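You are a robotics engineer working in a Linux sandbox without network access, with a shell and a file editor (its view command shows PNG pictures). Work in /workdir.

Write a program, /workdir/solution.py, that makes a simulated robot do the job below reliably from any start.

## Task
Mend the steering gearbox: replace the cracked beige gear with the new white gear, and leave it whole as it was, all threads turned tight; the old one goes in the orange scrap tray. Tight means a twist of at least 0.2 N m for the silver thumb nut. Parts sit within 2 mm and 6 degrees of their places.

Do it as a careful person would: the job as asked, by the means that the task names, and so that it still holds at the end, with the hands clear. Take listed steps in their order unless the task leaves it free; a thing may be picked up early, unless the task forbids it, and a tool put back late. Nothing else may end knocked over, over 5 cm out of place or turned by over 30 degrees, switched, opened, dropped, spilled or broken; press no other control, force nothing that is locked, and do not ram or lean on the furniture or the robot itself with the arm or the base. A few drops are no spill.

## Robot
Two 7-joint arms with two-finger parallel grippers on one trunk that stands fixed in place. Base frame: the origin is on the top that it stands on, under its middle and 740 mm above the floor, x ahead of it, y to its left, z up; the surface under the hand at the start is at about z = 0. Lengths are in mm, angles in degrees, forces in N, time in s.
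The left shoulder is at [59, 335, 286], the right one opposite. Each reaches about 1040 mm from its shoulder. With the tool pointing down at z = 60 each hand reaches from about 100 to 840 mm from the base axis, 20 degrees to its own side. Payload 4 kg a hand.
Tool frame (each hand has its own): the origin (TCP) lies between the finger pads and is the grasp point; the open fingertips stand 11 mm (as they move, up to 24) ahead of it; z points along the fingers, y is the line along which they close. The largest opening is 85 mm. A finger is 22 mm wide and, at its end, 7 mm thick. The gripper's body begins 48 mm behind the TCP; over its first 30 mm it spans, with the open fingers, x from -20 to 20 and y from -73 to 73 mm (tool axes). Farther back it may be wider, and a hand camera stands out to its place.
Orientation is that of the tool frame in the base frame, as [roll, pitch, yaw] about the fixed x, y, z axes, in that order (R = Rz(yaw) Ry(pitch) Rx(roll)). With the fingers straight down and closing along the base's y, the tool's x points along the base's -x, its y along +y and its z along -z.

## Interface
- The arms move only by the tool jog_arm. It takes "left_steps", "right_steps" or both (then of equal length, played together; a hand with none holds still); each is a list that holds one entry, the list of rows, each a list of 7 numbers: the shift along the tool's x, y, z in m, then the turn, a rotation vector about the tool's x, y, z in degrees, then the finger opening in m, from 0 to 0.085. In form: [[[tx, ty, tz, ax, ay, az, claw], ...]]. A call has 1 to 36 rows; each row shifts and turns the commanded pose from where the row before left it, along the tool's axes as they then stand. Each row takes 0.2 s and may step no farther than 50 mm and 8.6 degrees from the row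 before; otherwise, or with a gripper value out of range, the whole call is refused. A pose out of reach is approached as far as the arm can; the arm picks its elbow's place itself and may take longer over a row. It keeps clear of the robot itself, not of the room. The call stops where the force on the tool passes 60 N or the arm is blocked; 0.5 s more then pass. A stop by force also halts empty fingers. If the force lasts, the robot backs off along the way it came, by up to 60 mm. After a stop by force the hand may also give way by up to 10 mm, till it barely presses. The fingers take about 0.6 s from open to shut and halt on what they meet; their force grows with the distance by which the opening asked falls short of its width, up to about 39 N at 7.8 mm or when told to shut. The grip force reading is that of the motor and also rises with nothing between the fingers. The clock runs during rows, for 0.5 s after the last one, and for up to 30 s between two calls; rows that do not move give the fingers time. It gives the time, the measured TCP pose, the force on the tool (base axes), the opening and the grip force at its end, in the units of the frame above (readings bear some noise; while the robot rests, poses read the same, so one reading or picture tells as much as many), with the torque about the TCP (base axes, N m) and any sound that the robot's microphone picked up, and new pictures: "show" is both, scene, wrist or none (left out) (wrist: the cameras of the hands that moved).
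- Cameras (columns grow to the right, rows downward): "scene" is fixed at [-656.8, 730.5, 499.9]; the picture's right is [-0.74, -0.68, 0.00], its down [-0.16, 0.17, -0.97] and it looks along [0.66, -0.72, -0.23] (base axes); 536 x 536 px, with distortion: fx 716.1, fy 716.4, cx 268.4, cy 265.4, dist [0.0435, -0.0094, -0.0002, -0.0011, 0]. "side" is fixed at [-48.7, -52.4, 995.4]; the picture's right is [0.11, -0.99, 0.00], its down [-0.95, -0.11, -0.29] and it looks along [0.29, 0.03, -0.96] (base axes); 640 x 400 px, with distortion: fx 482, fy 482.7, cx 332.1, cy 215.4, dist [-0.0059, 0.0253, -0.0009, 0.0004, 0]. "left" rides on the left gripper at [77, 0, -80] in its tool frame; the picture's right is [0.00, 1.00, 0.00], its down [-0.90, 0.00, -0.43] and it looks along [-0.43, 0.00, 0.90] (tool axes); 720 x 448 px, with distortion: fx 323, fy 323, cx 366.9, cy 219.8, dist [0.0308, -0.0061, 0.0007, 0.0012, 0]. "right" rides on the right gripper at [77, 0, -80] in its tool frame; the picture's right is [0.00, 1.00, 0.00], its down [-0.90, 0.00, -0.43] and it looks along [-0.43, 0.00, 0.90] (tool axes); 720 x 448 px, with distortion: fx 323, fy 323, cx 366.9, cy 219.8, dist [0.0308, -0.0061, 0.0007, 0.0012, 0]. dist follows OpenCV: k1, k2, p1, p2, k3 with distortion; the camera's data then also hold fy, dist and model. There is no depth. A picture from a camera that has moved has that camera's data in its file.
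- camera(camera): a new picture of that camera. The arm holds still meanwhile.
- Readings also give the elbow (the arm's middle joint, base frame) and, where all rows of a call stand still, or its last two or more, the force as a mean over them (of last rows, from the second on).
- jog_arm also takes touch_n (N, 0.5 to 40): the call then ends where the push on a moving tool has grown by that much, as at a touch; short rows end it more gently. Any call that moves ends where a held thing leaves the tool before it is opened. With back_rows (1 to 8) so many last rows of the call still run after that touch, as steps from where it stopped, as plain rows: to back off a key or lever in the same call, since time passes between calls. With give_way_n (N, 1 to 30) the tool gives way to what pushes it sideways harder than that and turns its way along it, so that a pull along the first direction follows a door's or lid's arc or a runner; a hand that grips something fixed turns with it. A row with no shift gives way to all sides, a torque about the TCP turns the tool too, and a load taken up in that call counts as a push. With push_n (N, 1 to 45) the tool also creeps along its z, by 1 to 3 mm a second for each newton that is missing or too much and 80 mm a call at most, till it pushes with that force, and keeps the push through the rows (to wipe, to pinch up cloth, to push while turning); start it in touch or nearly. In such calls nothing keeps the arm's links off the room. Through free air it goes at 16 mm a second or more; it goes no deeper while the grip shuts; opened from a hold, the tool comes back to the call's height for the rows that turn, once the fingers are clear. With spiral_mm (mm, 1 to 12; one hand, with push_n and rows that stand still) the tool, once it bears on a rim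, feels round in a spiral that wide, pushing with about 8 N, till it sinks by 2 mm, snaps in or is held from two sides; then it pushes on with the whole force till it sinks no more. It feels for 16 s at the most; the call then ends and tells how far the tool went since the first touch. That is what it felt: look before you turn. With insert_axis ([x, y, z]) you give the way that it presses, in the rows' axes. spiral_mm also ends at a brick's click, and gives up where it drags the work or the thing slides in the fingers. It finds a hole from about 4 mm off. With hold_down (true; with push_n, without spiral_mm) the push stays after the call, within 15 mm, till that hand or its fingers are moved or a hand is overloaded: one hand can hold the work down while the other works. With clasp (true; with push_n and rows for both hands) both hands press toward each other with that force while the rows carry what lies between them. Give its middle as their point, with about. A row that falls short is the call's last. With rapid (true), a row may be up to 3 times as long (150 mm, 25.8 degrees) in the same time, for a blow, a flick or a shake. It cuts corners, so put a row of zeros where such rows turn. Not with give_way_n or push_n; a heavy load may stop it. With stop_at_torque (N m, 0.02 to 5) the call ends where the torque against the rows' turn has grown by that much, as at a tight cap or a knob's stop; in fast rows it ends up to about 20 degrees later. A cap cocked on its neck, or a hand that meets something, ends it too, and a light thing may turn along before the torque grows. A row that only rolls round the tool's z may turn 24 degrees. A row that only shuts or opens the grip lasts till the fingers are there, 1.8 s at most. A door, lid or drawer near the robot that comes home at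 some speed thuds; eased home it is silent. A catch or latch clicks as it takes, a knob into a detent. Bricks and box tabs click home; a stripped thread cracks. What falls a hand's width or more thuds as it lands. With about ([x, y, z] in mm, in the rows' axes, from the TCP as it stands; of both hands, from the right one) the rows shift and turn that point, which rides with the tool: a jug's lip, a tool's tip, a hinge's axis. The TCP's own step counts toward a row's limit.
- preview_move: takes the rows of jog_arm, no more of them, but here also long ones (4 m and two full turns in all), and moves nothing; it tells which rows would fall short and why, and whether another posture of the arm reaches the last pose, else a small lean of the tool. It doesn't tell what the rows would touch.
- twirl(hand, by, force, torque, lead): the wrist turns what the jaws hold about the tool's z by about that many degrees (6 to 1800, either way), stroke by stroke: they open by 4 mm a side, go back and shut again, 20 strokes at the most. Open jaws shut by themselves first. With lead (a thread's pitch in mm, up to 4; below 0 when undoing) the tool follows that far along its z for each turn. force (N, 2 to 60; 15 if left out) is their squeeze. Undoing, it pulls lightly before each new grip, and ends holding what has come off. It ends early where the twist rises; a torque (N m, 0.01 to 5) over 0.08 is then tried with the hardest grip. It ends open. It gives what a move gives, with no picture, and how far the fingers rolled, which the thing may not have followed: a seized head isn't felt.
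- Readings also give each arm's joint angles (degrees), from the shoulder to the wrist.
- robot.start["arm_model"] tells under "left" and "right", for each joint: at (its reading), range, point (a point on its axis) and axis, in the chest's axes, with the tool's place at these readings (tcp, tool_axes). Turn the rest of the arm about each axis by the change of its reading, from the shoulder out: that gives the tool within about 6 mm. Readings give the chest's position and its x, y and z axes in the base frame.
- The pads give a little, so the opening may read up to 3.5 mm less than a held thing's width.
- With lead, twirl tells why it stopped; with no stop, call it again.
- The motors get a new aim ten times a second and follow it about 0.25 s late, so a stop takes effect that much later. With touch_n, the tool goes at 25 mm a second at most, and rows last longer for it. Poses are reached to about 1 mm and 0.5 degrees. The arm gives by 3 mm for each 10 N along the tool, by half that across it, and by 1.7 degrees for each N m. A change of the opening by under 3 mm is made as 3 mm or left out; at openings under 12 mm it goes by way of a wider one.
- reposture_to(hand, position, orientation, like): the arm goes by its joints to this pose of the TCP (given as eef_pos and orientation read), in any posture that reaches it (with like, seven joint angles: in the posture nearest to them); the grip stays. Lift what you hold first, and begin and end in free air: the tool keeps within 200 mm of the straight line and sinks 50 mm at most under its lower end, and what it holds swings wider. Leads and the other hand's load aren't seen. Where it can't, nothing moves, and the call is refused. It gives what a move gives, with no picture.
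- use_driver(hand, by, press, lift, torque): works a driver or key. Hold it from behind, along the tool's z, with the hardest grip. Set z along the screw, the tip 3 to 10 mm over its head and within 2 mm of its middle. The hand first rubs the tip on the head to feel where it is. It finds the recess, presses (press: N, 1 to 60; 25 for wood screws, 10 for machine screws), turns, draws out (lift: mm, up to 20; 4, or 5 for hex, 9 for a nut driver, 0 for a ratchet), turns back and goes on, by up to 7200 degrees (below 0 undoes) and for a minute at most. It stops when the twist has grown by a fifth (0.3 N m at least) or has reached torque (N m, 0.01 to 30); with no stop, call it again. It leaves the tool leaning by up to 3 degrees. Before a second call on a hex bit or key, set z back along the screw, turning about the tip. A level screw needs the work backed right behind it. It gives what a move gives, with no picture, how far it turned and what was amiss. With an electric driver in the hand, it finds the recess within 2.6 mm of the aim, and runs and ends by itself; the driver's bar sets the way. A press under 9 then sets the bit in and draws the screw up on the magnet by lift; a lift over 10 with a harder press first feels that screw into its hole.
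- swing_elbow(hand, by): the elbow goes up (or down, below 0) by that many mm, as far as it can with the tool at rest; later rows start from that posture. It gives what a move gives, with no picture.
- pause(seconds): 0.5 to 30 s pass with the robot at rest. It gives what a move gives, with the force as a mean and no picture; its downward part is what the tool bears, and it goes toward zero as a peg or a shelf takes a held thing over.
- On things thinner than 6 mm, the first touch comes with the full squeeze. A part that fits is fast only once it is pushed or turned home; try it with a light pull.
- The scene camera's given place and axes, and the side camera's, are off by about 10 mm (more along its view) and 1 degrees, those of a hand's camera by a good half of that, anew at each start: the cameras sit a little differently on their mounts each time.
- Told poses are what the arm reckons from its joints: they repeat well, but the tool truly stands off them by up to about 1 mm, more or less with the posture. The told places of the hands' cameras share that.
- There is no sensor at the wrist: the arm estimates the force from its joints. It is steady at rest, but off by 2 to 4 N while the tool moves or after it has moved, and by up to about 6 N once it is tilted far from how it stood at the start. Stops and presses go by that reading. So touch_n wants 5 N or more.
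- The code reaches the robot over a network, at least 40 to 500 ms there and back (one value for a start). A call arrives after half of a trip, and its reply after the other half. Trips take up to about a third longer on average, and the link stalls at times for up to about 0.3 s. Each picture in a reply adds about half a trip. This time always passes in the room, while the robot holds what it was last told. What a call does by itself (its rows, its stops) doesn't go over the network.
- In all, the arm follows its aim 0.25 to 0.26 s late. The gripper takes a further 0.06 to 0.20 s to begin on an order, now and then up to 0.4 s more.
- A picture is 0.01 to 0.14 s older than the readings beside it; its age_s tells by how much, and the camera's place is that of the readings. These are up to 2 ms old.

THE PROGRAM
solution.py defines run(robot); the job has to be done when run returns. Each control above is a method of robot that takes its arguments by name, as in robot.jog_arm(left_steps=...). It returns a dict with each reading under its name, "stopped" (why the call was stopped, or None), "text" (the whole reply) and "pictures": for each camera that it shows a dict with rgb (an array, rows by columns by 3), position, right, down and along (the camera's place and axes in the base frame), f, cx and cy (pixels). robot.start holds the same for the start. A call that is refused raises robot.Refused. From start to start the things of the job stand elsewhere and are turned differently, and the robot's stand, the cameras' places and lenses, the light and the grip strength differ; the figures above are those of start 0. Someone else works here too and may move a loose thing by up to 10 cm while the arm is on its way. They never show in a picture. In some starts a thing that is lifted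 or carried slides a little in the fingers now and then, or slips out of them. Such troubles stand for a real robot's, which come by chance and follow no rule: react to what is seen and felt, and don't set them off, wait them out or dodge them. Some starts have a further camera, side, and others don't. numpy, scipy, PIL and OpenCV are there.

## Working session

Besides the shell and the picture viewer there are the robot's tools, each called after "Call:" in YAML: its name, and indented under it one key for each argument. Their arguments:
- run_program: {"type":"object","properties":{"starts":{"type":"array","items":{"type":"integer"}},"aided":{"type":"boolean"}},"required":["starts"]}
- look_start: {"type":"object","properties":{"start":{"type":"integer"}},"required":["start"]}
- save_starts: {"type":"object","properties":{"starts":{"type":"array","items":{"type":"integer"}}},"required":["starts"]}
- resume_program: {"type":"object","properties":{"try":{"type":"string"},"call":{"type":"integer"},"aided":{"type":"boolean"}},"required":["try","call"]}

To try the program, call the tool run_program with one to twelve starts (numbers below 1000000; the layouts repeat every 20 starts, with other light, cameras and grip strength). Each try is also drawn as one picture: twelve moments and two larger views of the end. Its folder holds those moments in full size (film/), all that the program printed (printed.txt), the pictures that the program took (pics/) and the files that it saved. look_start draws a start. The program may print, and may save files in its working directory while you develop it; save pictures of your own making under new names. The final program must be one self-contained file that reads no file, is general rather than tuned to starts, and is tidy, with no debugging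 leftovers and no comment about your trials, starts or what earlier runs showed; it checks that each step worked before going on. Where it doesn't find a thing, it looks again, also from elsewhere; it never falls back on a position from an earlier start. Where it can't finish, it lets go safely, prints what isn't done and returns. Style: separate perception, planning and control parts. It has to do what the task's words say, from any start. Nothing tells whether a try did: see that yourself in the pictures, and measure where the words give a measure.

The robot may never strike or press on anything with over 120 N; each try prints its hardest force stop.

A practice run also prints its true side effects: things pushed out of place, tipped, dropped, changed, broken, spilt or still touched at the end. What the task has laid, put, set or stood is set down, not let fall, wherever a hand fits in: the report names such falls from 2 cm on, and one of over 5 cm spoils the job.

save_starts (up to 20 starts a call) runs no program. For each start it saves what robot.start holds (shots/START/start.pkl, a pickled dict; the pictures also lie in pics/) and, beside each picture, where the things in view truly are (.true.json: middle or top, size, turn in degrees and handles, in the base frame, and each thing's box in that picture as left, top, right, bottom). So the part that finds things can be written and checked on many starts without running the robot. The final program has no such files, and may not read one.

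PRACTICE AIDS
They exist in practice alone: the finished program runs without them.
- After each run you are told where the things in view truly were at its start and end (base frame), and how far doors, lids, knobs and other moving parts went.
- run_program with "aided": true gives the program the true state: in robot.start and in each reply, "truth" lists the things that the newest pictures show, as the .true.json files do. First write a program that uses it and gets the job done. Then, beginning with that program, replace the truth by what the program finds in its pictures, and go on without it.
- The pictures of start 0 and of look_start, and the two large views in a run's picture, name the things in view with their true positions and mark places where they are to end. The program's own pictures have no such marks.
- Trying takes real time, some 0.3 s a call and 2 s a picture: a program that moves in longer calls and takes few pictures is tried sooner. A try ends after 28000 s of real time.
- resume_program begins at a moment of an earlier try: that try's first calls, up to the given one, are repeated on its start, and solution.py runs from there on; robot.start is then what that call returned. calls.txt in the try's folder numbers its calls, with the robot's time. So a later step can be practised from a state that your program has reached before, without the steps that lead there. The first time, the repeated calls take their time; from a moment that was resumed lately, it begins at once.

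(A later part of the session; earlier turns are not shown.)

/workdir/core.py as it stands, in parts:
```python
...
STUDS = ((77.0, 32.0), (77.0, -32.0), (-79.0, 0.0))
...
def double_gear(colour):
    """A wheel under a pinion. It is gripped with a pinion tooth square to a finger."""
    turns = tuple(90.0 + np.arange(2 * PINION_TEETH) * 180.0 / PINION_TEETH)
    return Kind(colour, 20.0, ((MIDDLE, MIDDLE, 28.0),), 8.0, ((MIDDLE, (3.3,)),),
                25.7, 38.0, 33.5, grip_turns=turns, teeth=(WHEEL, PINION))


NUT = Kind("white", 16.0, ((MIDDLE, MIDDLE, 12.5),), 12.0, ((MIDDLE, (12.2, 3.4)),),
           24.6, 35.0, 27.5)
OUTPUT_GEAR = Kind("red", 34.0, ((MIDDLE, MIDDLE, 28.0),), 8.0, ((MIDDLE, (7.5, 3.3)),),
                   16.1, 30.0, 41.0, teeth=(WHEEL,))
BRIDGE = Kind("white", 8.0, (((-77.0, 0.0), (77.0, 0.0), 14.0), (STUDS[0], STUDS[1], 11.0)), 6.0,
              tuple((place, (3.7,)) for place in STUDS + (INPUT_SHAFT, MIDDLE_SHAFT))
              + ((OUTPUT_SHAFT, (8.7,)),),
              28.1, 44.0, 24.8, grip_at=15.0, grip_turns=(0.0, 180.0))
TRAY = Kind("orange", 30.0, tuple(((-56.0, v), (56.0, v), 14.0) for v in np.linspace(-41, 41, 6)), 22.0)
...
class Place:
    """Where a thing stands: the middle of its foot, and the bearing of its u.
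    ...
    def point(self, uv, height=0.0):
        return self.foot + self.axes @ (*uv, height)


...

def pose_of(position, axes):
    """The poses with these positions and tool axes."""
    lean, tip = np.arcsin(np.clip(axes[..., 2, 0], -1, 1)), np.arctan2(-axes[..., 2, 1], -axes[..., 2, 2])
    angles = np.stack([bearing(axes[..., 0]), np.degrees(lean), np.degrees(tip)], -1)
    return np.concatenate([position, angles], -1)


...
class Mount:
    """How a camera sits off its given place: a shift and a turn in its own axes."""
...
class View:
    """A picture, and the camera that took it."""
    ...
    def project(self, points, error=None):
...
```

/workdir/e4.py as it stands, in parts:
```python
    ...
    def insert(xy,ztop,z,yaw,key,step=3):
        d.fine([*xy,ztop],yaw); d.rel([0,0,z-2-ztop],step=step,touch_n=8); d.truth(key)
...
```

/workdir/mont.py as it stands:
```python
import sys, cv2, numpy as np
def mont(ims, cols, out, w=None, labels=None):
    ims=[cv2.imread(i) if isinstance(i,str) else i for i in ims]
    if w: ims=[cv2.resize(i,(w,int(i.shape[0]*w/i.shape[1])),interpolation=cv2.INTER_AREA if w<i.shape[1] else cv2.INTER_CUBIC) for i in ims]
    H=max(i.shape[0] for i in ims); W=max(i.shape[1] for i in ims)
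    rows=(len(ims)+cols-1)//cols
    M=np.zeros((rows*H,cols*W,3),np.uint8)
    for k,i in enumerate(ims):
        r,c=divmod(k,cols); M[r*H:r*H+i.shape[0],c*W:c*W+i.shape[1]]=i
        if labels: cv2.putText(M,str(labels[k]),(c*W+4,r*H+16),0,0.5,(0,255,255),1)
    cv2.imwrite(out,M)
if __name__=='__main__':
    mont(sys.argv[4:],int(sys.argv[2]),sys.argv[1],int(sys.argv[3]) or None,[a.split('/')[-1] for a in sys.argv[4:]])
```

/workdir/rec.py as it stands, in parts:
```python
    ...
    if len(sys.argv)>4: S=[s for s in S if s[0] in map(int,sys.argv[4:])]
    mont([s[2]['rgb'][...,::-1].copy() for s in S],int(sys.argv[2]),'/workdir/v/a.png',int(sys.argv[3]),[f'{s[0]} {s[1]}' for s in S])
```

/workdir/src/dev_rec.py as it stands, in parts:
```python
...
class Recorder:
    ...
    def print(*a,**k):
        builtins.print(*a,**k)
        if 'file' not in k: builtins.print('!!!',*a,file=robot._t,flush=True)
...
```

Call:
run_program:
  starts: [40,42,43,44,45,46,47,48,49,50,51,53]
  aided: true

```text
start 40: the program ran to its end; ended at 1051 s after 421 calls; force stops 0; side effects: none; picture: runs/018_start40/film.png
truly, at the start (base frame, mm): new white gear middle [186.0, 266.0, 10.0], turned 3.0 degrees; blue middle gear middle [200.0, -17.0, 76.0], turned -90.0 degrees; red output gear middle [200.0, -54.0, 93.0], turned -90.0 degrees; silver bridge plate middle [200.0, -15.0, 96.0], turned -90.0 degrees; silver thumb nut middle [168.0, 62.0, 108.0], turned -90.0 degrees; silver thumb nut middle [232.0, 62.0, 108.0], turned -90.0 degrees; silver thumb nut middle [200.0, -94.0, 108.0], turned -90.0 degrees; cracked beige gear middle [200.0, 21.0, 66.0], turned -90.0 degrees; scrap top [200.0, -290.0, 4.0], turned -90.0 degrees; gearbox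 leaflet middle [451.0, -83.0, 133.0], turned -82.0 degrees; motor pinion middle [200.0, 58.0, 61.0], turned to 0.0 degrees (shut 0.0, open 360.0); orange scrap tray middle [200.0, -290.0, 15.0], turned -90.0 degrees
truly, at the end (base frame, mm): new white gear middle [200.0, 21.0, 66.0], turned 62.0 degrees; blue middle gear middle [190.0, 62.0, 81.0], turned -97.0 degrees; red output gear middle [260.0, 160.0, 17.0], turned -110.0 degrees; silver bridge plate middle [322.0, -459.0, 4.0], turned -150.0 degrees; silver thumb nut middle [164.0, 193.0, 8.0], turned 13.0 degrees; silver thumb nut middle [299.0, 220.0, 8.0], turned 26.0 degrees; silver thumb nut middle [320.0, -540.0, 8.0], turned -58.0 degrees; cracked beige gear middle [201.0, -290.0, 14.0], turned -80.0 degrees; scrap top [200.0, -290.0, 4.0], turned -90.0 degrees
truly, parts that move: motor pinion turns from 0 (shut) to 360 (open) degrees: 0 at the start, -0.7 to 0 on the way, -0.7 at the end
Trying to take off the nut 1: dropped on purpose
Trying to take off the blue gear: dropped on purpose
Trying to fit the blue gear: dropped on purpose
Trying to fit the blue gear: the blue gear is not to be seen
Not done: fit the blue gear; fit the red gear; fit the bridge; screw nut 3 tight; screw nut 2 tight; screw nut 1 tight

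start 42: the program ran to its end; ended at 852 s after 402 calls; force stops 0; side effects: none; picture: runs/018_start42/film.png
truly, at the start (base frame, mm): new white gear middle [178.0, 372.0, 10.0], turned 85.0 degrees; blue middle gear middle [300.0, 183.0, 76.0], turned -90.0 degrees; red output gear middle [300.0, 146.0, 93.0], turned -90.0 degrees; silver bridge plate middle [300.0, 185.0, 96.0], turned -90.0 degrees; silver thumb nut middle [268.0, 262.0, 108.0], turned -90.0 degrees; silver thumb nut middle [332.0, 262.0, 108.0], turned -90.0 degrees; silver thumb nut middle [300.0, 106.0, 108.0], turned -90.0 degrees; cracked beige gear middle [300.0, 221.0, 66.0], turned -90.0 degrees; scrap top [287.0, 7.0, 4.0], turned 157.0 degrees; orange scrap tray middle [287.0, 7.0, 15.0], turned 157.0 degrees; gearbox leaflet middle [602.0, 79.0, 133.0], turned -76.0 degrees; motor pinion middle [300.0, 258.0, 61.0], turned to 0.0 degrees (shut 0.0, open 360.0)
truly, at the end (base frame, mm): new white gear middle [379.0, 420.0, 10.0], turned 89.0 degrees; blue middle gear middle [480.0, 420.0, 10.0], turned 7.0 degrees; red output gear middle [279.0, -180.0, 17.0], turned -85.0 degrees; silver bridge plate middle [180.0, -140.0, 4.0], turned -75.0 degrees; silver thumb nut middle [420.0, 341.0, 8.0], turned -3.0 degrees; silver thumb nut middle [166.0, -75.0, 16.0], turned -99.0 degrees; silver thumb nut middle [339.0, 60.0, 8.0], turned 31.0 degrees; cracked beige gear middle [299.0, 203.0, 107.0], turned -89.0 degrees; scrap top [287.0, 7.0, 4.0], turned 157.0 degrees
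truly, parts that move: motor pinion turns from 0 (shut) to 360 (open) degrees: 0 at the start, 0 to 0 on the way, 0 at the end
Trying to take off the nut 1: dropped on purpose
Trying to take off the nut 1: the nut 1 has fallen onto its seat
Trying to take off the nut 2: dropped on purpose
Trying to take off the nut 3: dropped on purpose
Trying to put the cracked gear in the tray: dropped on purpose
Trying to put the cracked gear in the tray: the cracked gear is not to be seen
Not done: put the cracked gear in the tray; fit the new gear; fit the blue gear; fit the red gear; fit the bridge; screw nut 3 tight; screw nut 2 tight; screw nut 1 tight

start 43: the program ran to its end; ended at 2579 s after 940 calls; force stops 0; side effects: sg old was dropped, not set down; picture: runs/018_start43/film.png
truly, at the start (base frame, mm): new white gear middle [256.0, 215.0, 10.0], turned -92.0 degrees; blue middle gear middle [150.0, 133.0, 76.0], turned -90.0 degrees; red output gear middle [150.0, 96.0, 93.0], turned -90.0 degrees; silver bridge plate middle [150.0, 135.0, 96.0], turned -90.0 degrees; silver thumb nut middle [118.0, 212.0, 108.0], turned -90.0 degrees; silver thumb nut middle [182.0, 212.0, 108.0], turned -90.0 degrees; silver thumb nut middle [150.0, 56.0, 108.0], turned -90.0 degrees; cracked beige gear middle [150.0, 171.0, 66.0], turned -90.0 degrees; scrap top [150.0, -140.0, 4.0], turned -90.0 degrees; gearbox leaflet middle [471.0, 113.0, 133.0], turned -90.0 degrees; motor pinion middle [150.0, 208.0, 61.0], turned to 0.0 degrees (shut 0.0, open 360.0)
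truly, at the end (base frame, mm): new white gear middle [256.0, 215.0, 10.0], turned -92.0 degrees; blue middle gear middle [321.0, -419.0, 10.0], turned 157.0 degrees; red output gear middle [220.0, 301.0, 17.0], turned -94.0 degrees; silver bridge plate middle [280.0, -59.0, 4.0], turned -90.0 degrees; silver thumb nut middle [241.0, 130.0, 8.0], turned -163.0 degrees; silver thumb nut middle [216.0, 135.0, 10.0], turned 6.0 degrees; silver thumb nut middle [358.0, -204.0, 8.0], turned 68.0 degrees; cracked beige gear middle [-30.0, 242.0, 10.0], turned 39.0 degrees; scrap top [150.0, -140.0, 4.0], turned -90.0 degrees
truly, parts that move: motor pinion turns from 0 (shut) to 360 (open) degrees: 0 at the start, 0 to 0 on the way, 0 at the end
Trying to take off the nut 1: dropped on purpose
Trying to take off the nut 2: dropped on purpose
Trying to take off the nut 3: dropped on purpose
Trying to take off the red gear: dropped on purpose
Trying to put the cracked gear in the tray: dropped on purpose
Trying to put the cracked gear in the tray: the cracked gear does not stay where it is seen
Trying to put the cracked gear in the tray: the cracked gear does not stay where it is seen
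Trying to put the cracked gear in the tray: the cracked gear does not stay where it is seen
Trying to put the cracked gear in the tray: the cracked gear is not to be seen
Not done: put the cracked gear in the tray; fit the new gear; fit the blue gear; fit the red gear; fit the bridge; screw nut 3 tight; screw nut 2 tight; screw nut 1 tight

start 44: the program ran to its end; ended at 1568 s after 681 calls; force stops 0; side effects: none; picture: runs/018_start44/film.png
truly, at the start (base frame, mm): new white gear middle [185.0, -172.0, 10.0], turned -178.0 degrees; blue middle gear middle [300.0, -317.0, 76.0], turned -90.0 degrees; red output gear middle [300.0, -354.0, 93.0], turned -90.0 degrees; silver bridge plate middle [300.0, -315.0, 96.0], turned -90.0 degrees; silver thumb nut middle [268.0, -238.0, 108.0], turned -90.0 degrees; silver thumb nut middle [332.0, -238.0, 108.0], turned -90.0 degrees; silver thumb nut middle [300.0, -394.0, 108.0], turned -90.0 degrees; cracked beige gear middle [300.0, -279.0, 66.0], turned -90.0 degrees; scrap top [300.0, -590.0, 4.0], turned -90.0 degrees; gearbox leaflet middle [516.0, -208.0, 133.0], turned -84.0 degrees; orange scrap tray middle [300.0, -590.0, 15.0], turned -90.0 degrees; motor pinion middle [300.0, -242.0, 61.0], turned to 0.0 degrees (shut 0.0, open 360.0)
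truly, at the end (base frame, mm): new white gear middle [300.0, -279.0, 66.0], turned -159.0 degrees; blue middle gear middle [300.0, -317.0, 76.0], turned -4.0 degrees; red output gear middle [300.0, -354.0, 93.0], turned 151.0 degrees; silver bridge plate middle [300.0, -315.0, 96.0], turned -90.0 degrees; silver thumb nut middle [441.0, -540.0, 8.0], turned -28.0 degrees; silver thumb nut middle [442.0, -442.0, 13.0], turned 54.0 degrees; silver thumb nut middle [300.0, -394.0, 108.0], turned -16.0 degrees; cracked beige gear middle [287.0, -589.0, 14.0], turned 37.0 degrees; scrap top [300.0, -590.0, 4.0], turned -90.0 degrees
truly, parts that move: motor pinion turns from 0 (shut) to 360 (open) degrees: 0 at the start, 0 to 0 on the way, 0 at the end
Trying to take off the nut 2: dropped on purpose
Trying to take off the red gear: the right hand stopped in row 9 (right hand): the held thing left the tool; the commanded pose is now the measured one
Trying to fit the new gear: no hand can get at the new gear
Trying to fit the new gear: no hand can get at the new gear
Trying to fit the new gear: no hand can get at the new gear
Trying to fit the new gear: no hand can get at the new gear
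Trying to fit the blue gear: the right hand stopped in row 7 (right hand): the held thing left the tool; the commanded pose is now the measured one
Trying to fit the blue gear: dropped on purpose
Trying to fit the red gear: dropped on purpose
Trying to screw nut 3 tight: dropped on purpose
Trying to screw nut 2 tight: no hand can get at the nut 2
Trying to screw nut 2 tight: no hand can get at the nut 2
Trying to screw nut 2 tight: no hand can get at the nut 2
Trying to screw nut 2 tight: no hand can get at the nut 2
Trying to screw nut 2 tight: no hand can get at the nut 2
Trying to screw nut 2 tight: no hand can get at the nut 2
Trying to screw nut 2 tight: no hand can get at the nut 2
Trying to screw nut 2 tight: no hand can get at the nut 2
Trying to screw nut 2 tight: no hand can get at the nut 2
Trying to screw nut 2 tight: no hand can get at the nut 2
Not done: screw nut 2 tight; screw nut 1 tight

start 45: the program ran to its end; ended at 682 s after 273 calls; force stops 0; side effects: none; picture: runs/018_start45/film.png
truly, at the start (base frame, mm): new white gear middle [287.0, 561.0, 10.0], turned 166.0 degrees; blue middle gear middle [300.0, 283.0, 76.0], turned -90.0 degrees; red output gear middle [300.0, 246.0, 93.0], turned -90.0 degrees; silver bridge plate middle [300.0, 285.0, 96.0], turned -90.0 degrees; silver thumb nut middle [268.0, 362.0, 108.0], turned -90.0 degrees; silver thumb nut middle [332.0, 362.0, 108.0], turned -90.0 degrees; silver thumb nut middle [300.0, 206.0, 108.0], turned -90.0 degrees; cracked beige gear middle [300.0, 321.0, 66.0], turned -90.0 degrees; scrap top [300.0, 10.0, 4.0], turned -90.0 degrees; motor pinion middle [300.0, 358.0, 61.0], turned to 0.0 degrees (shut 0.0, open 360.0); gearbox leaflet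 middle [519.0, 357.0, 133.0], turned -103.0 degrees; orange scrap tray middle [300.0, 10.0, 15.0], turned -90.0 degrees
truly, at the end (base frame, mm): new white gear middle [287.0, 561.0, 10.0], turned 166.0 degrees; blue middle gear middle [300.0, 283.0, 76.0], turned -87.0 degrees; red output gear middle [345.0, 241.0, 22.0], turned 171.0 degrees; silver bridge plate middle [200.0, 640.0, 4.0], turned 60.0 degrees; silver thumb nut middle [360.0, 480.0, 8.0], turned 50.0 degrees; silver thumb nut middle [380.0, 559.0, 8.0], turned 53.0 degrees; silver thumb nut middle [180.0, -100.0, 8.0], turned -17.0 degrees; cracked beige gear middle [300.0, 321.0, 66.0], turned -92.0 degrees; scrap top [300.0, 10.0, 4.0], turned -90.0 degrees
truly, parts that move: motor pinion turns from 0 (shut) to 360 (open) degrees: 0 at the start, 0 to 1.4 on the way, 1.4 at the end
Trying to take off the red gear: the left hand stopped in row 1 (left hand): the held thing left the tool; the commanded pose is now the measured one
Trying to take off the red gear: the red gear is not to be seen
Not done: take off the red gear; take off the blue gear; put the cracked gear in the tray; fit the new gear; fit the blue gear; fit the red gear; fit the bridge; screw nut 3 tight; screw nut 2 tight; screw nut 1 tight

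start 46: the program ran to its end; ended at 882 s after 406 calls; force stops 0; side effects: none; picture: runs/018_start46/film.png
truly, at the start (base frame, mm): new white gear middle [246.0, 119.0, 10.0], turned 60.0 degrees; blue middle gear middle [150.0, 83.0, 76.0], turned -90.0 degrees; red output gear middle [150.0, 46.0, 93.0], turned -90.0 degrees; silver bridge plate middle [150.0, 85.0, 96.0], turned -90.0 degrees; silver thumb nut middle [118.0, 162.0, 108.0], turned -90.0 degrees; silver thumb nut middle [182.0, 162.0, 108.0], turned -90.0 degrees; silver thumb nut middle [150.0, 6.0, 108.0], turned -90.0 degrees; cracked beige gear middle [150.0, 121.0, 66.0], turned -90.0 degrees; scrap top [150.0, -190.0, 4.0], turned -90.0 degrees; gearbox leaflet middle [461.0, 39.0, 133.0], turned -74.0 degrees; motor pinion middle [150.0, 158.0, 61.0], turned to 0.0 degrees (shut 0.0, open 360.0); orange scrap tray middle [150.0, -190.0, 15.0], turned -90.0 degrees
truly, at the end (base frame, mm): new white gear middle [246.0, 120.0, 10.0], turned 61.0 degrees; blue middle gear middle [323.0, -480.0, 10.0], turned 157.0 degrees; red output gear middle [236.0, 66.0, 17.0], turned 146.0 degrees; silver bridge plate middle [240.0, 301.0, 4.0], turned -150.0 degrees; silver thumb nut middle [234.0, 181.0, 10.0], turned 44.0 degrees; silver thumb nut middle [287.0, -66.0, 10.0], turned 3.0 degrees; silver thumb nut middle [379.0, -279.0, 8.0], turned -58.0 degrees; cracked beige gear middle [150.0, -186.0, 14.0], turned -96.0 degrees; scrap top [150.0, -190.0, 4.0], turned -90.0 degrees
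truly, parts that move: motor pinion turns from 0 (shut) to 360 (open) degrees: 0 at the start, -3.4 to 0.7 on the way, -3.4 at the end
Trying to take off the nut 1: dropped on purpose
Trying to take off the nut 2: dropped on purpose
Trying to take off the nut 3: dropped on purpose
Trying to take off the red gear: dropped on purpose
Trying to take off the blue gear: dropped on purpose
Trying to put the cracked gear in the tray: dropped on purpose
Trying to put the cracked gear in the tray: the cracked gear has fallen onto its seat
Trying to fit the new gear: no hand can get at the new gear
Trying to fit the new gear: no hand can get at the new gear
Trying to fit the new gear: no hand can get at the new gear
Trying to fit the new gear: no hand can get at the new gear
Trying to fit the new gear: no hand can get at the new gear
Trying to fit the new gear: no hand can get at the new gear
Trying to fit the new gear: no hand can get at the new gear
Trying to fit the new gear: no hand can get at the new gear
Trying to fit the new gear: no hand can get at the new gear
Trying to fit the new gear: no hand can get at the new gear
Not done: fit the new gear; fit the blue gear; fit the red gear; fit the bridge; screw nut 3 tight; screw nut 2 tight; screw nut 1 tight

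start 47: the program ran to its end; ended at 798 s after 348 calls; force stops 0; side effects: none; picture: runs/018_start47/film.png
truly, at the start (base frame, mm): new white gear middle [173.0, 184.0, 10.0], turned 11.0 degrees; blue middle gear middle [200.0, -17.0, 76.0], turned -90.0 degrees; red output gear middle [200.0, -54.0, 93.0], turned -90.0 degrees; silver bridge plate middle [200.0, -15.0, 96.0], turned -90.0 degrees; silver thumb nut middle [168.0, 62.0, 108.0], turned -90.0 degrees; silver thumb nut middle [232.0, 62.0, 108.0], turned -90.0 degrees; silver thumb nut middle [200.0, -94.0, 108.0], turned -90.0 degrees; cracked beige gear middle [200.0, 21.0, 66.0], turned -90.0 degrees; scrap top [200.0, -290.0, 4.0], turned -90.0 degrees; gearbox leaflet middle [495.0, -93.0, 133.0], turned -105.0 degrees; motor pinion middle [200.0, 58.0, 61.0], turned to 0.0 degrees (shut 0.0, open 360.0); orange scrap tray middle [200.0, -290.0, 15.0], turned -90.0 degrees
truly, at the end (base frame, mm): new white gear middle [173.0, 184.0, 10.0], turned 11.0 degrees; blue middle gear middle [200.0, -17.0, 76.0], turned -90.0 degrees; red output gear middle [309.0, -256.0, 16.0], turned -95.0 degrees; silver bridge plate middle [340.0, 60.0, 4.0], turned -105.0 degrees; silver thumb nut middle [243.0, 240.0, 8.0], turned -64.0 degrees; silver thumb nut middle [220.0, 300.0, 8.0], turned 58.0 degrees; silver thumb nut middle [91.0, -269.0, 13.0], turned -84.0 degrees; cracked beige gear middle [200.0, 21.0, 66.0], turned -90.0 degrees; scrap top [200.0, -290.0, 4.0], turned -90.0 degrees
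truly, parts that move: motor pinion turns from 0 (shut) to 360 (open) degrees: 0 at the start, 0 to 0 on the way, 0 at the end
Trying to take off the nut 1: dropped on purpose
Trying to take off the nut 2: dropped on purpose
Trying to take off the nut 3: dropped on purpose
Trying to take off the red gear: dropped on purpose
Trying to take off the red gear: the red gear is not to be seen
Not done: take off the red gear; take off the blue gear; put the cracked gear in the tray; fit the new gear; fit the blue gear; fit the red gear; fit the bridge; screw nut 3 tight; screw nut 2 tight; screw nut 1 tight

start 48: the program ran to its end; ended at 1044 s after 521 calls; force stops 0; side effects: none; picture: runs/018_start48/film.png
truly, at the start (base frame, mm): new white gear middle [281.0, 64.0, 10.0], turned -45.0 degrees; blue middle gear middle [150.0, 133.0, 76.0], turned -90.0 degrees; red output gear middle [150.0, 96.0, 93.0], turned -90.0 degrees; silver bridge plate middle [150.0, 135.0, 96.0], turned -90.0 degrees; silver thumb nut middle [118.0, 212.0, 108.0], turned -90.0 degrees; silver thumb nut middle [182.0, 212.0, 108.0], turned -90.0 degrees; silver thumb nut middle [150.0, 56.0, 108.0], turned -90.0 degrees; cracked beige gear middle [150.0, 171.0, 66.0], turned -90.0 degrees; scrap top [150.0, -140.0, 4.0], turned -90.0 degrees; gearbox leaflet middle [474.0, 59.0, 133.0], turned -84.0 degrees; motor pinion middle [150.0, 208.0, 61.0], turned to 0.0 degrees (shut 0.0, open 360.0); orange scrap tray middle [150.0, -140.0, 15.0], turned -90.0 degrees
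truly, at the end (base frame, mm): new white gear middle [281.0, 64.0, 10.0], turned -45.0 degrees; blue middle gear middle [121.0, 91.0, 67.0], turned 69.0 degrees; red output gear middle [220.0, 320.0, 17.0], turned -94.0 degrees; silver bridge plate middle [280.0, -180.0, 4.0], turned -105.0 degrees; silver thumb nut middle [280.0, 261.0, 8.0], turned 12.0 degrees; silver thumb nut middle [348.0, 173.0, 8.0], turned 30.0 degrees; silver thumb nut middle [280.0, -40.0, 8.0], turned 19.0 degrees; cracked beige gear middle [150.0, 171.0, 66.0], turned -92.0 degrees; scrap top [150.0, -140.0, 4.0], turned -90.0 degrees
truly, parts that move: motor pinion turns from 0 (shut) to 360 (open) degrees: 0 at the start, 0 to 0.3 on the way, 0.3 at the end
Trying to take off the nut 1: dropped on purpose
Trying to take off the nut 1: the nut 1 has fallen onto its seat
Trying to take off the nut 2: dropped on purpose
Trying to take off the nut 3: dropped on purpose
Trying to take off the nut 3: the nut 3 has fallen onto its seat
Trying to take off the blue gear: dropped on purpose
Trying to take off the blue gear: the blue gear has fallen onto its seat
Trying to take off the blue gear: the fingers shut to 6.0 mm, not 25.7
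Trying to take off the blue gear: the fingers shut to 6.0 mm, not 25.7
Trying to take off the blue gear: the blue gear is not to be seen on its seat
Trying to take off the blue gear: the blue gear is not to be seen
Not done: take off the blue gear; put the cracked gear in the tray; fit the new gear; fit the blue gear; fit the red gear; fit the bridge; screw nut 3 tight; screw nut 2 tight; screw nut 1 tight

start 49: the program ran to its end; ended at 1239 s after 631 calls; force stops 0; side effects: none; picture: runs/018_start49/film.png
truly, at the start (base frame, mm): new white gear middle [93.0, 14.0, 10.0], turned 3.0 degrees; blue middle gear middle [200.0, -17.0, 76.0], turned -90.0 degrees; red output gear middle [200.0, -54.0, 93.0], turned -90.0 degrees; silver bridge plate middle [200.0, -15.0, 96.0], turned -90.0 degrees; silver thumb nut middle [168.0, 62.0, 108.0], turned -90.0 degrees; silver thumb nut middle [232.0, 62.0, 108.0], turned -90.0 degrees; silver thumb nut middle [200.0, -94.0, 108.0], turned -90.0 degrees; cracked beige gear middle [200.0, 21.0, 66.0], turned -90.0 degrees; scrap top [200.0, -290.0, 4.0], turned -90.0 degrees; gearbox leaflet middle [458.0, 86.0, 133.0], turned -72.0 degrees; motor pinion middle [200.0, 58.0, 61.0], turned to 0.0 degrees (shut 0.0, open 360.0); blue filament spool middle [540.0, -530.0, 28.0], turned 180.0 degrees; orange scrap tray middle [200.0, -290.0, 15.0], turned -90.0 degrees
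truly, at the end (base frame, mm): new white gear middle [200.0, 21.0, 66.0], turned -7.0 degrees; blue middle gear middle [200.0, -16.0, 76.0], turned -112.0 degrees; red output gear middle [200.0, -54.0, 93.0], turned -109.0 degrees; silver bridge plate middle [200.0, -15.0, 96.0], turned -90.0 degrees; silver thumb nut middle [218.0, 155.0, 13.0], turned 51.0 degrees; silver thumb nut middle [232.0, 62.0, 108.0], turned 110.0 degrees; silver thumb nut middle [200.0, -94.0, 108.0], turned 113.0 degrees; cracked beige gear middle [200.0, -291.0, 14.0], turned -83.0 degrees; scrap top [200.0, -290.0, 4.0], turned -90.0 degrees
truly, parts that move: motor pinion turns from 0 (shut) to 360 (open) degrees: 0 at the start, 0 to 0 on the way, 0 at the end
Trying to take off the red gear: dropped on purpose
Trying to take off the blue gear: dropped on purpose
Trying to fit the red gear: dropped on purpose
Trying to screw nut 1 tight: dropped on purpose
Trying to screw nut 1 tight: no hand can get at the nut 1
Trying to screw nut 1 tight: no hand can get at the nut 1
Trying to screw nut 1 tight: no hand can get at the nut 1
Trying to screw nut 1 tight: no hand can get at the nut 1
Trying to screw nut 1 tight: no hand can get at the nut 1
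Trying to screw nut 1 tight: no hand can get at the nut 1
Trying to screw nut 1 tight: no hand can get at the nut 1
Trying to screw nut 1 tight: no hand can get at the nut 1
Trying to screw nut 1 tight: no hand can get at the nut 1
Not done: screw nut 1 tight

start 50: the program ran to its end; ended at 1000 s after 420 calls; force stops 0; side effects: none; picture: runs/018_start50/film.png
truly, at the start (base frame, mm): new white gear middle [222.0, 540.0, 10.0], turned -149.0 degrees; blue middle gear middle [300.0, 283.0, 76.0], turned -90.0 degrees; red output gear middle [300.0, 246.0, 93.0], turned -90.0 degrees; silver bridge plate middle [300.0, 285.0, 96.0], turned -90.0 degrees; silver thumb nut middle [268.0, 362.0, 108.0], turned -90.0 degrees; silver thumb nut middle [332.0, 362.0, 108.0], turned -90.0 degrees; silver thumb nut middle [300.0, 206.0, 108.0], turned -90.0 degrees; cracked beige gear middle [300.0, 321.0, 66.0], turned -90.0 degrees; scrap top [300.0, 10.0, 4.0], turned -90.0 degrees; orange scrap tray middle [300.0, 10.0, 15.0], turned -90.0 degrees; gearbox leaflet middle [513.0, 306.0, 133.0], turned -102.0 degrees; motor pinion middle [300.0, 358.0, 61.0], turned to 0.0 degrees (shut 0.0, open 360.0)
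truly, at the end (base frame, mm): new white gear middle [416.0, 313.0, 28.0], turned -81.0 degrees; blue middle gear middle [261.0, -161.0, 10.0], turned 113.0 degrees; red output gear middle [253.0, 612.0, 17.0], turned -102.0 degrees; silver bridge plate middle [460.0, 640.0, 4.0], turned 30.0 degrees; silver thumb nut middle [360.0, 478.0, 10.0], turned 35.0 degrees; silver thumb nut middle [300.0, 619.0, 8.0], turned 77.0 degrees; silver thumb nut middle [181.0, -99.0, 8.0], turned -19.0 degrees; cracked beige gear middle [301.0, 7.0, 14.0], turned -83.0 degrees; scrap top [300.0, 10.0, 4.0], turned -90.0 degrees
truly, parts that move: motor pinion turns from 0 (shut) to 360 (open) degrees: 0 at the start, 0 to 0 on the way, 0 at the end
Trying to take off the nut 1: dropped on purpose
Trying to take off the nut 2: dropped on purpose
Trying to take off the red gear: dropped on purpose
Trying to take off the blue gear: dropped on purpose
Trying to take off the blue gear: the blue gear has fallen onto its seat
Trying to fit the new gear: dropped on purpose
Trying to fit the new gear: the new gear is not to be seen
Not done: fit the new gear; fit the blue gear; fit the red gear; fit the bridge; screw nut 3 tight; screw nut 2 tight; screw nut 1 tight

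start 51: the program ran to its end; ended at 960 s after 426 calls; force stops 0; side effects: none; picture: runs/018_start51/film.png
truly, at the start (base frame, mm): new white gear middle [-2.0, 232.0, 10.0], turned -89.0 degrees; blue middle gear middle [150.0, 33.0, 76.0], turned -90.0 degrees; red output gear middle [150.0, -4.0, 93.0], turned -90.0 degrees; silver bridge plate middle [150.0, 35.0, 96.0], turned -90.0 degrees; silver thumb nut middle [118.0, 112.0, 108.0], turned -90.0 degrees; silver thumb nut middle [182.0, 112.0, 108.0], turned -90.0 degrees; silver thumb nut middle [150.0, -44.0, 108.0], turned -90.0 degrees; cracked beige gear middle [150.0, 71.0, 66.0], turned -90.0 degrees; scrap top [116.0, -136.0, 4.0], turned -31.0 degrees; gearbox leaflet middle [421.0, 120.0, 133.0], turned -94.0 degrees; motor pinion middle [150.0, 108.0, 61.0], turned to 0.0 degrees (shut 0.0, open 360.0); orange scrap tray middle [116.0, -136.0, 15.0], turned -31.0 degrees
truly, at the end (base frame, mm): new white gear middle [222.0, 52.0, 11.0], turned -44.0 degrees; blue middle gear middle [313.0, 32.0, 27.0], turned -92.0 degrees; red output gear middle [211.0, 17.0, 21.0], turned 152.0 degrees; silver bridge plate middle [280.0, 580.0, 4.0], turned 45.0 degrees; silver thumb nut middle [228.0, -38.0, 8.0], turned 142.0 degrees; silver thumb nut middle [385.0, 460.0, 8.0], turned -9.0 degrees; silver thumb nut middle [208.0, -81.0, 8.0], turned 72.0 degrees; cracked beige gear middle [117.0, -135.0, 14.0], turned -65.0 degrees; scrap top [116.0, -136.0, 4.0], turned -31.0 degrees
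truly, parts that move: motor pinion turns from 0 (shut) to 360 (open) degrees: 0 at the start, 0 to 0 on the way, 0 at the end
Trying to take off the nut 1: dropped on purpose
Trying to take off the nut 2: dropped on purpose
Trying to take off the nut 3: dropped on purpose
Trying to take off the red gear: dropped on purpose
Trying to take off the blue gear: dropped on purpose
Trying to fit the new gear: dropped on purpose
Trying to fit the new gear: the new gear is not to be seen
Not done: fit the new gear; fit the blue gear; fit the red gear; fit the bridge; screw nut 3 tight; screw nut 2 tight; screw nut 1 tight

start 53: the program ran to its end; ended at 1206 s after 686 calls; force stops 0; side effects: none; picture: runs/018_start53/film.png
truly, at the start (base frame, mm): new white gear middle [16.0, 150.0, 10.0], turned -150.0 degrees; blue middle gear middle [150.0, 133.0, 76.0], turned -90.0 degrees; red output gear middle [150.0, 96.0, 93.0], turned -90.0 degrees; silver bridge plate middle [150.0, 135.0, 96.0], turned -90.0 degrees; silver thumb nut middle [118.0, 212.0, 108.0], turned -90.0 degrees; silver thumb nut middle [182.0, 212.0, 108.0], turned -90.0 degrees; silver thumb nut middle [150.0, 56.0, 108.0], turned -90.0 degrees; cracked beige gear middle [150.0, 171.0, 66.0], turned -90.0 degrees; scrap top [150.0, -140.0, 4.0], turned -90.0 degrees; gearbox leaflet middle [469.0, 122.0, 133.0], turned -103.0 degrees; motor pinion middle [150.0, 208.0, 61.0], turned to 0.0 degrees (shut 0.0, open 360.0); orange scrap tray middle [150.0, -140.0, 15.0], turned -90.0 degrees
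truly, at the end (base frame, mm): new white gear middle [150.0, 171.0, 66.0], turned 90.0 degrees; blue middle gear middle [150.0, 134.0, 76.0], turned -97.0 degrees; red output gear middle [150.0, 96.0, 93.0], turned -88.0 degrees; silver bridge plate middle [150.0, 135.0, 96.0], turned -90.0 degrees; silver thumb nut middle [299.0, 238.0, 8.0], turned 20.0 degrees; silver thumb nut middle [266.0, 301.0, 10.0], turned 108.0 degrees; silver thumb nut middle [150.0, 56.0, 108.0], turned 160.0 degrees; cracked beige gear middle [156.0, -129.0, 14.0], turned -97.0 degrees; scrap top [150.0, -140.0, 4.0], turned -90.0 degrees
truly, parts that move: motor pinion turns from 0 (shut) to 360 (open) degrees: 0 at the start, 0 to 0 on the way, 0 at the end
Trying to take off the nut 1: dropped on purpose
Trying to take off the nut 1: the nut 1 has fallen onto its seat
Trying to take off the nut 3: dropped on purpose
Trying to take off the nut 3: the nut 3 has fallen onto its seat
Trying to put the cracked gear in the tray: dropped on purpose
Trying to fit the new gear: dropped on purpose
Trying to screw nut 2 tight: dropped on purpose
Trying to screw nut 2 tight: no hand can get at the nut 2
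Trying to screw nut 2 tight: no hand can get at the nut 2
Trying to screw nut 2 tight: no hand can get at the nut 2
Trying to screw nut 2 tight: no hand can get at the nut 2
Trying to screw nut 2 tight: no hand can get at the nut 2
Trying to screw nut 2 tight: no hand can get at the nut 2
Trying to screw nut 2 tight: no hand can get at the nut 2
Trying to screw nut 2 tight: no hand can get at the nut 2
Trying to screw nut 2 tight: no hand can get at the nut 2
Not done: screw nut 2 tight; screw nut 1 tight
```

```bash
cd /workdir; for r in runs/018_*; do echo "== $r"; grep -E "DROP|LANDED|left the tool" $r/trace.txt | grep -v '^!!!' | sed 's/np.float64//g' | python3 -c "
import sys,re,numpy as np
d=''
for l in sys.stdin:
    l=l.strip()
    if l.startswith('DROP'): d=re.sub(r'\s+',' ',l[5:].split('(')[0]+l.split(')')[1])
    elif l.startswith('LANDED'):
        near=np.array([float(x) for x in re.search(r'near \[([^]]*)\]',l)[1].split()]); tr=eval(l[l.index('[('):]) if '[(' in l else []
        tr=sorted(tr,key=lambda t:(t[0][2]>100 and t[1]<2 and t[0][2]<112, np.hypot(*(np.array(t[0])-near)[:2])))
        print('  ',d,'->',tr[:1] if 'nut' not in l else tr[:2])
    else: print('   natural',l[:60])
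"; done
```

```text
== runs/018_start40
   nut 1 10 [139.6 179.6 102.7] -> [([164.0, 193.0, 8.0], 0), ([232.0, 62.0, 108.0], 0)]
   blue gear 8 [280. 300.7 109. ] -> [([265.0, 276.0, 10.0], 0)]
   blue gear 7 [199.8 -17. 170.7] -> [([190.0, 62.0, 81.0], 146)]
== runs/018_start42
   nut 1 3 [267.2 262.3 171.9] -> [([268.0, 262.0, 114.0], 0), ([332.0, 262.0, 108.0], 0)]
   nut 2 3 [331.9 261.9 171.5] -> [([304.0, 251.0, 108.0], 180), ([420.0, 341.0, 8.0], 0)]
   nut 3 6 [299.4 106. 177.3] -> [([339.0, 60.0, 8.0], 0), ([304.0, 251.0, 108.0], 180)]
   cracked gear 0 [295.9 144.5 205.3] -> [([299.0, 203.0, 107.0], 0)]
== runs/018_start43
   nut 1 2 [207.3 80.1 178. ] -> [([241.0, 130.0, 8.0], 180), ([150.0, 56.0, 108.0], 0)]
   nut 2 4 [231.1 106.1 139.6] -> [([241.0, 130.0, 8.0], 180), ([216.0, 135.0, 10.0], 50)]
   nut 3 9 [ 381. -217.6 102. ] -> [([358.0, -204.0, 8.0], 180), ([241.0, 130.0, 8.0], 180)]
   red gear 2 [220.5 299.6 35.7] -> [([220.0, 301.0, 17.0], 0)]
   cracked gear 1 [150.1 60.4 218.5] -> [([-30.0, 242.0, 10.0], 180)]
== runs/018_start44
   nut 2 7 [ 489.6 -506.6 115.9] -> [([441.0, -540.0, 8.0], 0), ([442.0, -442.0, 13.0], 90)]
   natural #269 668 r n26  p[266.1,-265.3,178.8] o[-0.1,-0.2,-25.2] F[-
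   natural #368 856 r n18  p[261.6,-15.1,171.5] o[0.4,0.2,-30.7] F[-0.8
   blue gear 0 [242.6 17. 108.4] -> [([242.0, 16.0, 10.0], 0)]
   red gear 18 [ 290. -266. 177.2] -> [([284.0, -79.0, 17.0], 0)]
   nut 3 14 [ 386.3 -188. 149.1] -> [([388.0, -224.0, 8.0], 0), ([442.0, -442.0, 13.0], 90)]
== runs/018_start45
   natural #241 608 l n1  p[300.6,245.7,158.0] o[0.3,0.0,80.0] F[0.1,-0
== runs/018_start46
   nut 1 13 [227.3 224.3 116.9] -> [([234.0, 181.0, 10.0], 50), ([182.0, 162.0, 108.0], 0)]
   nut 2 3 [280.2 -60.3 40.1] -> [([287.0, -66.0, 10.0], 50), ([234.0, 181.0, 10.0], 50)]
   nut 3 3 [ 379.9 -280. 39.2] -> [([379.0, -279.0, 8.0], 0), ([287.0, -66.0, 10.0], 50)]
   red gear 0 [149.8 45.6 178.4] -> [([236.0, 66.0, 17.0], 0)]
   blue gear 0 [ 319.7 -478.6 60.4] -> [([323.0, -480.0, 10.0], 0)]
   cracked gear 0 [150.2 119.8 164.7] -> [([150.0, 121.0, 66.0], 0)]
== runs/018_start47
   nut 1 5 [269.9 215.2 140.3] -> [([243.0, 240.0, 8.0], 0), ([232.0, 62.0, 108.0], 0)]
   nut 2 4 [219.8 300.4 23.2] -> [([220.0, 300.0, 8.0], 0), ([243.0, 240.0, 8.0], 0)]
   nut 3 5 [ 268.5 -350. 136.3] -> [([91.0, -269.0, 13.0], 90), ([243.0, 240.0, 8.0], 0)]
   red gear 5 [ 299.5 -299.6 156.5] -> [([309.0, -256.0, 16.0], 128)]
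== runs/018_start48
   nut 1 0 [118. 211.7 178.1] -> [([118.0, 212.0, 114.0], 0), ([182.0, 212.0, 108.0], 0)]
   nut 2 0 [210.5 132.3 177.9] -> [([348.0, 173.0, 8.0], 0), ([280.0, 261.0, 8.0], 0)]
   nut 3 6 [148.9 55. 177.1] -> [([150.0, 56.0, 114.0], 0), ([348.0, 173.0, 8.0], 0)]
   blue gear 0 [149.6 133.4 170.3] -> [([121.0, 91.0, 67.0], 164)]
== runs/018_start49
   red gear 13 [ 459.3 -240.7 115.6] -> [([407.0, -188.0, 17.0], 0)]
   blue gear 0 [ 320.5 -539.1 61.2] -> [([317.0, -540.0, 10.0], 0)]
   red gear 11 [199. -54.1 178.6] -> [([317.0, -89.0, 17.0], 0)]
   nut 1 1 [185.2 107.1 153.7] -> [([218.0, 155.0, 13.0], 77), ([232.0, 62.0, 108.0], 0)]
== runs/018_start50
   nut 1 17 [359.9 479.8 102.8] -> [([360.0, 478.0, 10.0], 50), ([332.0, 362.0, 108.0], 0)]
   nut 2 1 [300.3 619.5 26.1] -> [([300.0, 619.0, 8.0], 0), ([360.0, 478.0, 10.0], 50)]
   red gear 17 [178.1 646.3 119. ] -> [([253.0, 612.0, 17.0], 0)]
   blue gear 6 [300.3 283.2 139. ] -> [([300.0, 283.0, 76.0], 0)]
   new gear 16 [301.2 320.8 164.5] -> [([416.0, 313.0, 28.0], 56)]
== runs/018_start51
   nut 1 8 [ 273.2 -120.2 126.3] -> [([228.0, -38.0, 8.0], 180), ([150.0, -44.0, 108.0], 0)]
   nut 2 12 [380.8 459.3 101.9] -> [([385.0, 460.0, 8.0], 0), ([228.0, -38.0, 8.0], 180)]
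   nut 3 0 [149.3 -44.9 178.9] -> [([208.0, -81.0, 8.0], 0), ([228.0, -38.0, 8.0], 180)]
   red gear 1 [205. 123. 177.6] -> [([209.0, 20.0, 22.0], 11)]
   blue gear 1 [247.5 -57.7 149.4] -> [([313.0, 32.0, 27.0], 50)]
   new gear 15 [149.4 70.8 197.4] -> [([222.0, 52.0, 11.0], 177)]
== runs/018_start53
   nut 1 4 [118.2 212.5 177. ] -> [([118.0, 212.0, 114.0], 0), ([182.0, 212.0, 108.0], 0)]
   nut 3 5 [150.7 56.4 178.1] -> [([150.0, 56.0, 114.0], 0), ([299.0, 238.0, 8.0], 0)]
   cracked gear 0 [ 155.4 -130. 67.5] -> [([156.0, -129.0, 14.0], 0)]
   new gear 1 [113.3 89.9 198.3] -> [([68.0, 119.0, 10.0], 0)]
   nut 2 0 [260.3 299.4 103.2] -> [([266.0, 301.0, 10.0], 50), ([299.0, 238.0, 8.0], 0)]
```

```bash
cd /workdir && cat > /tmp/t/rc.py <<'E'
import sys,time,pickle,glob; sys.path.insert(0,'/workdir')
from core import *
from mont import mont
KIND=lambda n: NUT if 'nut' in n else OUTPUT_GEAR if 'red' in n else BRIDGE if 'bridge' in n else TRAY if 'tray' in n else double_gear('blue' if 'blue' in n else 'beige' if 'cracked' in n else 'white')
def load(path):
    d=pickle.load(open(path,'rb')); V=[]
    for p,e,g in d['views']:
        m=Mount(); m.error=e; p=dict(p,rgb=cv2.imdecode(p['rgb'],1)); V.append(View(p,m,np.array(p['position'])-g))
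    d['V']=V; d['box']=Place(*d['gearbox']); d['kind']=KIND(d['name'])
    word={'nut':'thumb nut','red':'red','blue':'blue middle','cracked':'cracked','new':'new white'}[d['name'].split()[0]]
    tr=[t for t in d['last'] if word in t['name']]
    if 'nut' in word:
        known=[f for n,f,y in d['others'] if 'nut' in n]+[d['box'].point(STUDS[int(n[-1])-1]) for n in d['seated'] if 'nut' in n]
        tr.sort(key=lambda t:-min([np.hypot(*(np.array(t['centre'])-k)[:2]) for k in known]+[999]))
    d['true']=tr[0] if tr else None
    return d
def crop(v,c,size=70,scale=3):
    im=np.pad(v.rgb[...,::-1].astype(np.uint8),((size,size),(size,size),(0,0))); x,y=np.clip(v.project(np.array(c,float)).round().astype(int),0,(719,447))
    return cv2.resize(im[y:y+2*size,x:x+2*size],None,fx=scale,fy=scale,interpolation=cv2.INTER_CUBIC),(x-size,y-size)
if __name__=='__main__':
    ims=[];lab=[]
    for p in sorted(glob.glob('/workdir/runs/018*/round*.pkl')):
        d=load(p); t=d['true']
        if t and (t['tilt']>3 or t['centre'][2]>20) and sys.argv[1] in d['name']:
            for v in d['V'][1:4:2]: ims.append(crop(v,t['centre'],int(sys.argv[2]),3)[0]); lab.append(f"{p[23:-4].replace('round','')} t{t['tilt']}")
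    mont(ims,8,'/workdir/v/a.png',220,lab)
E
python3 /tmp/t/rc.py nut 32 && cp v/a.png v/b.png && python3 /tmp/t/rc.py gear 60
```

```text
(no output)
```

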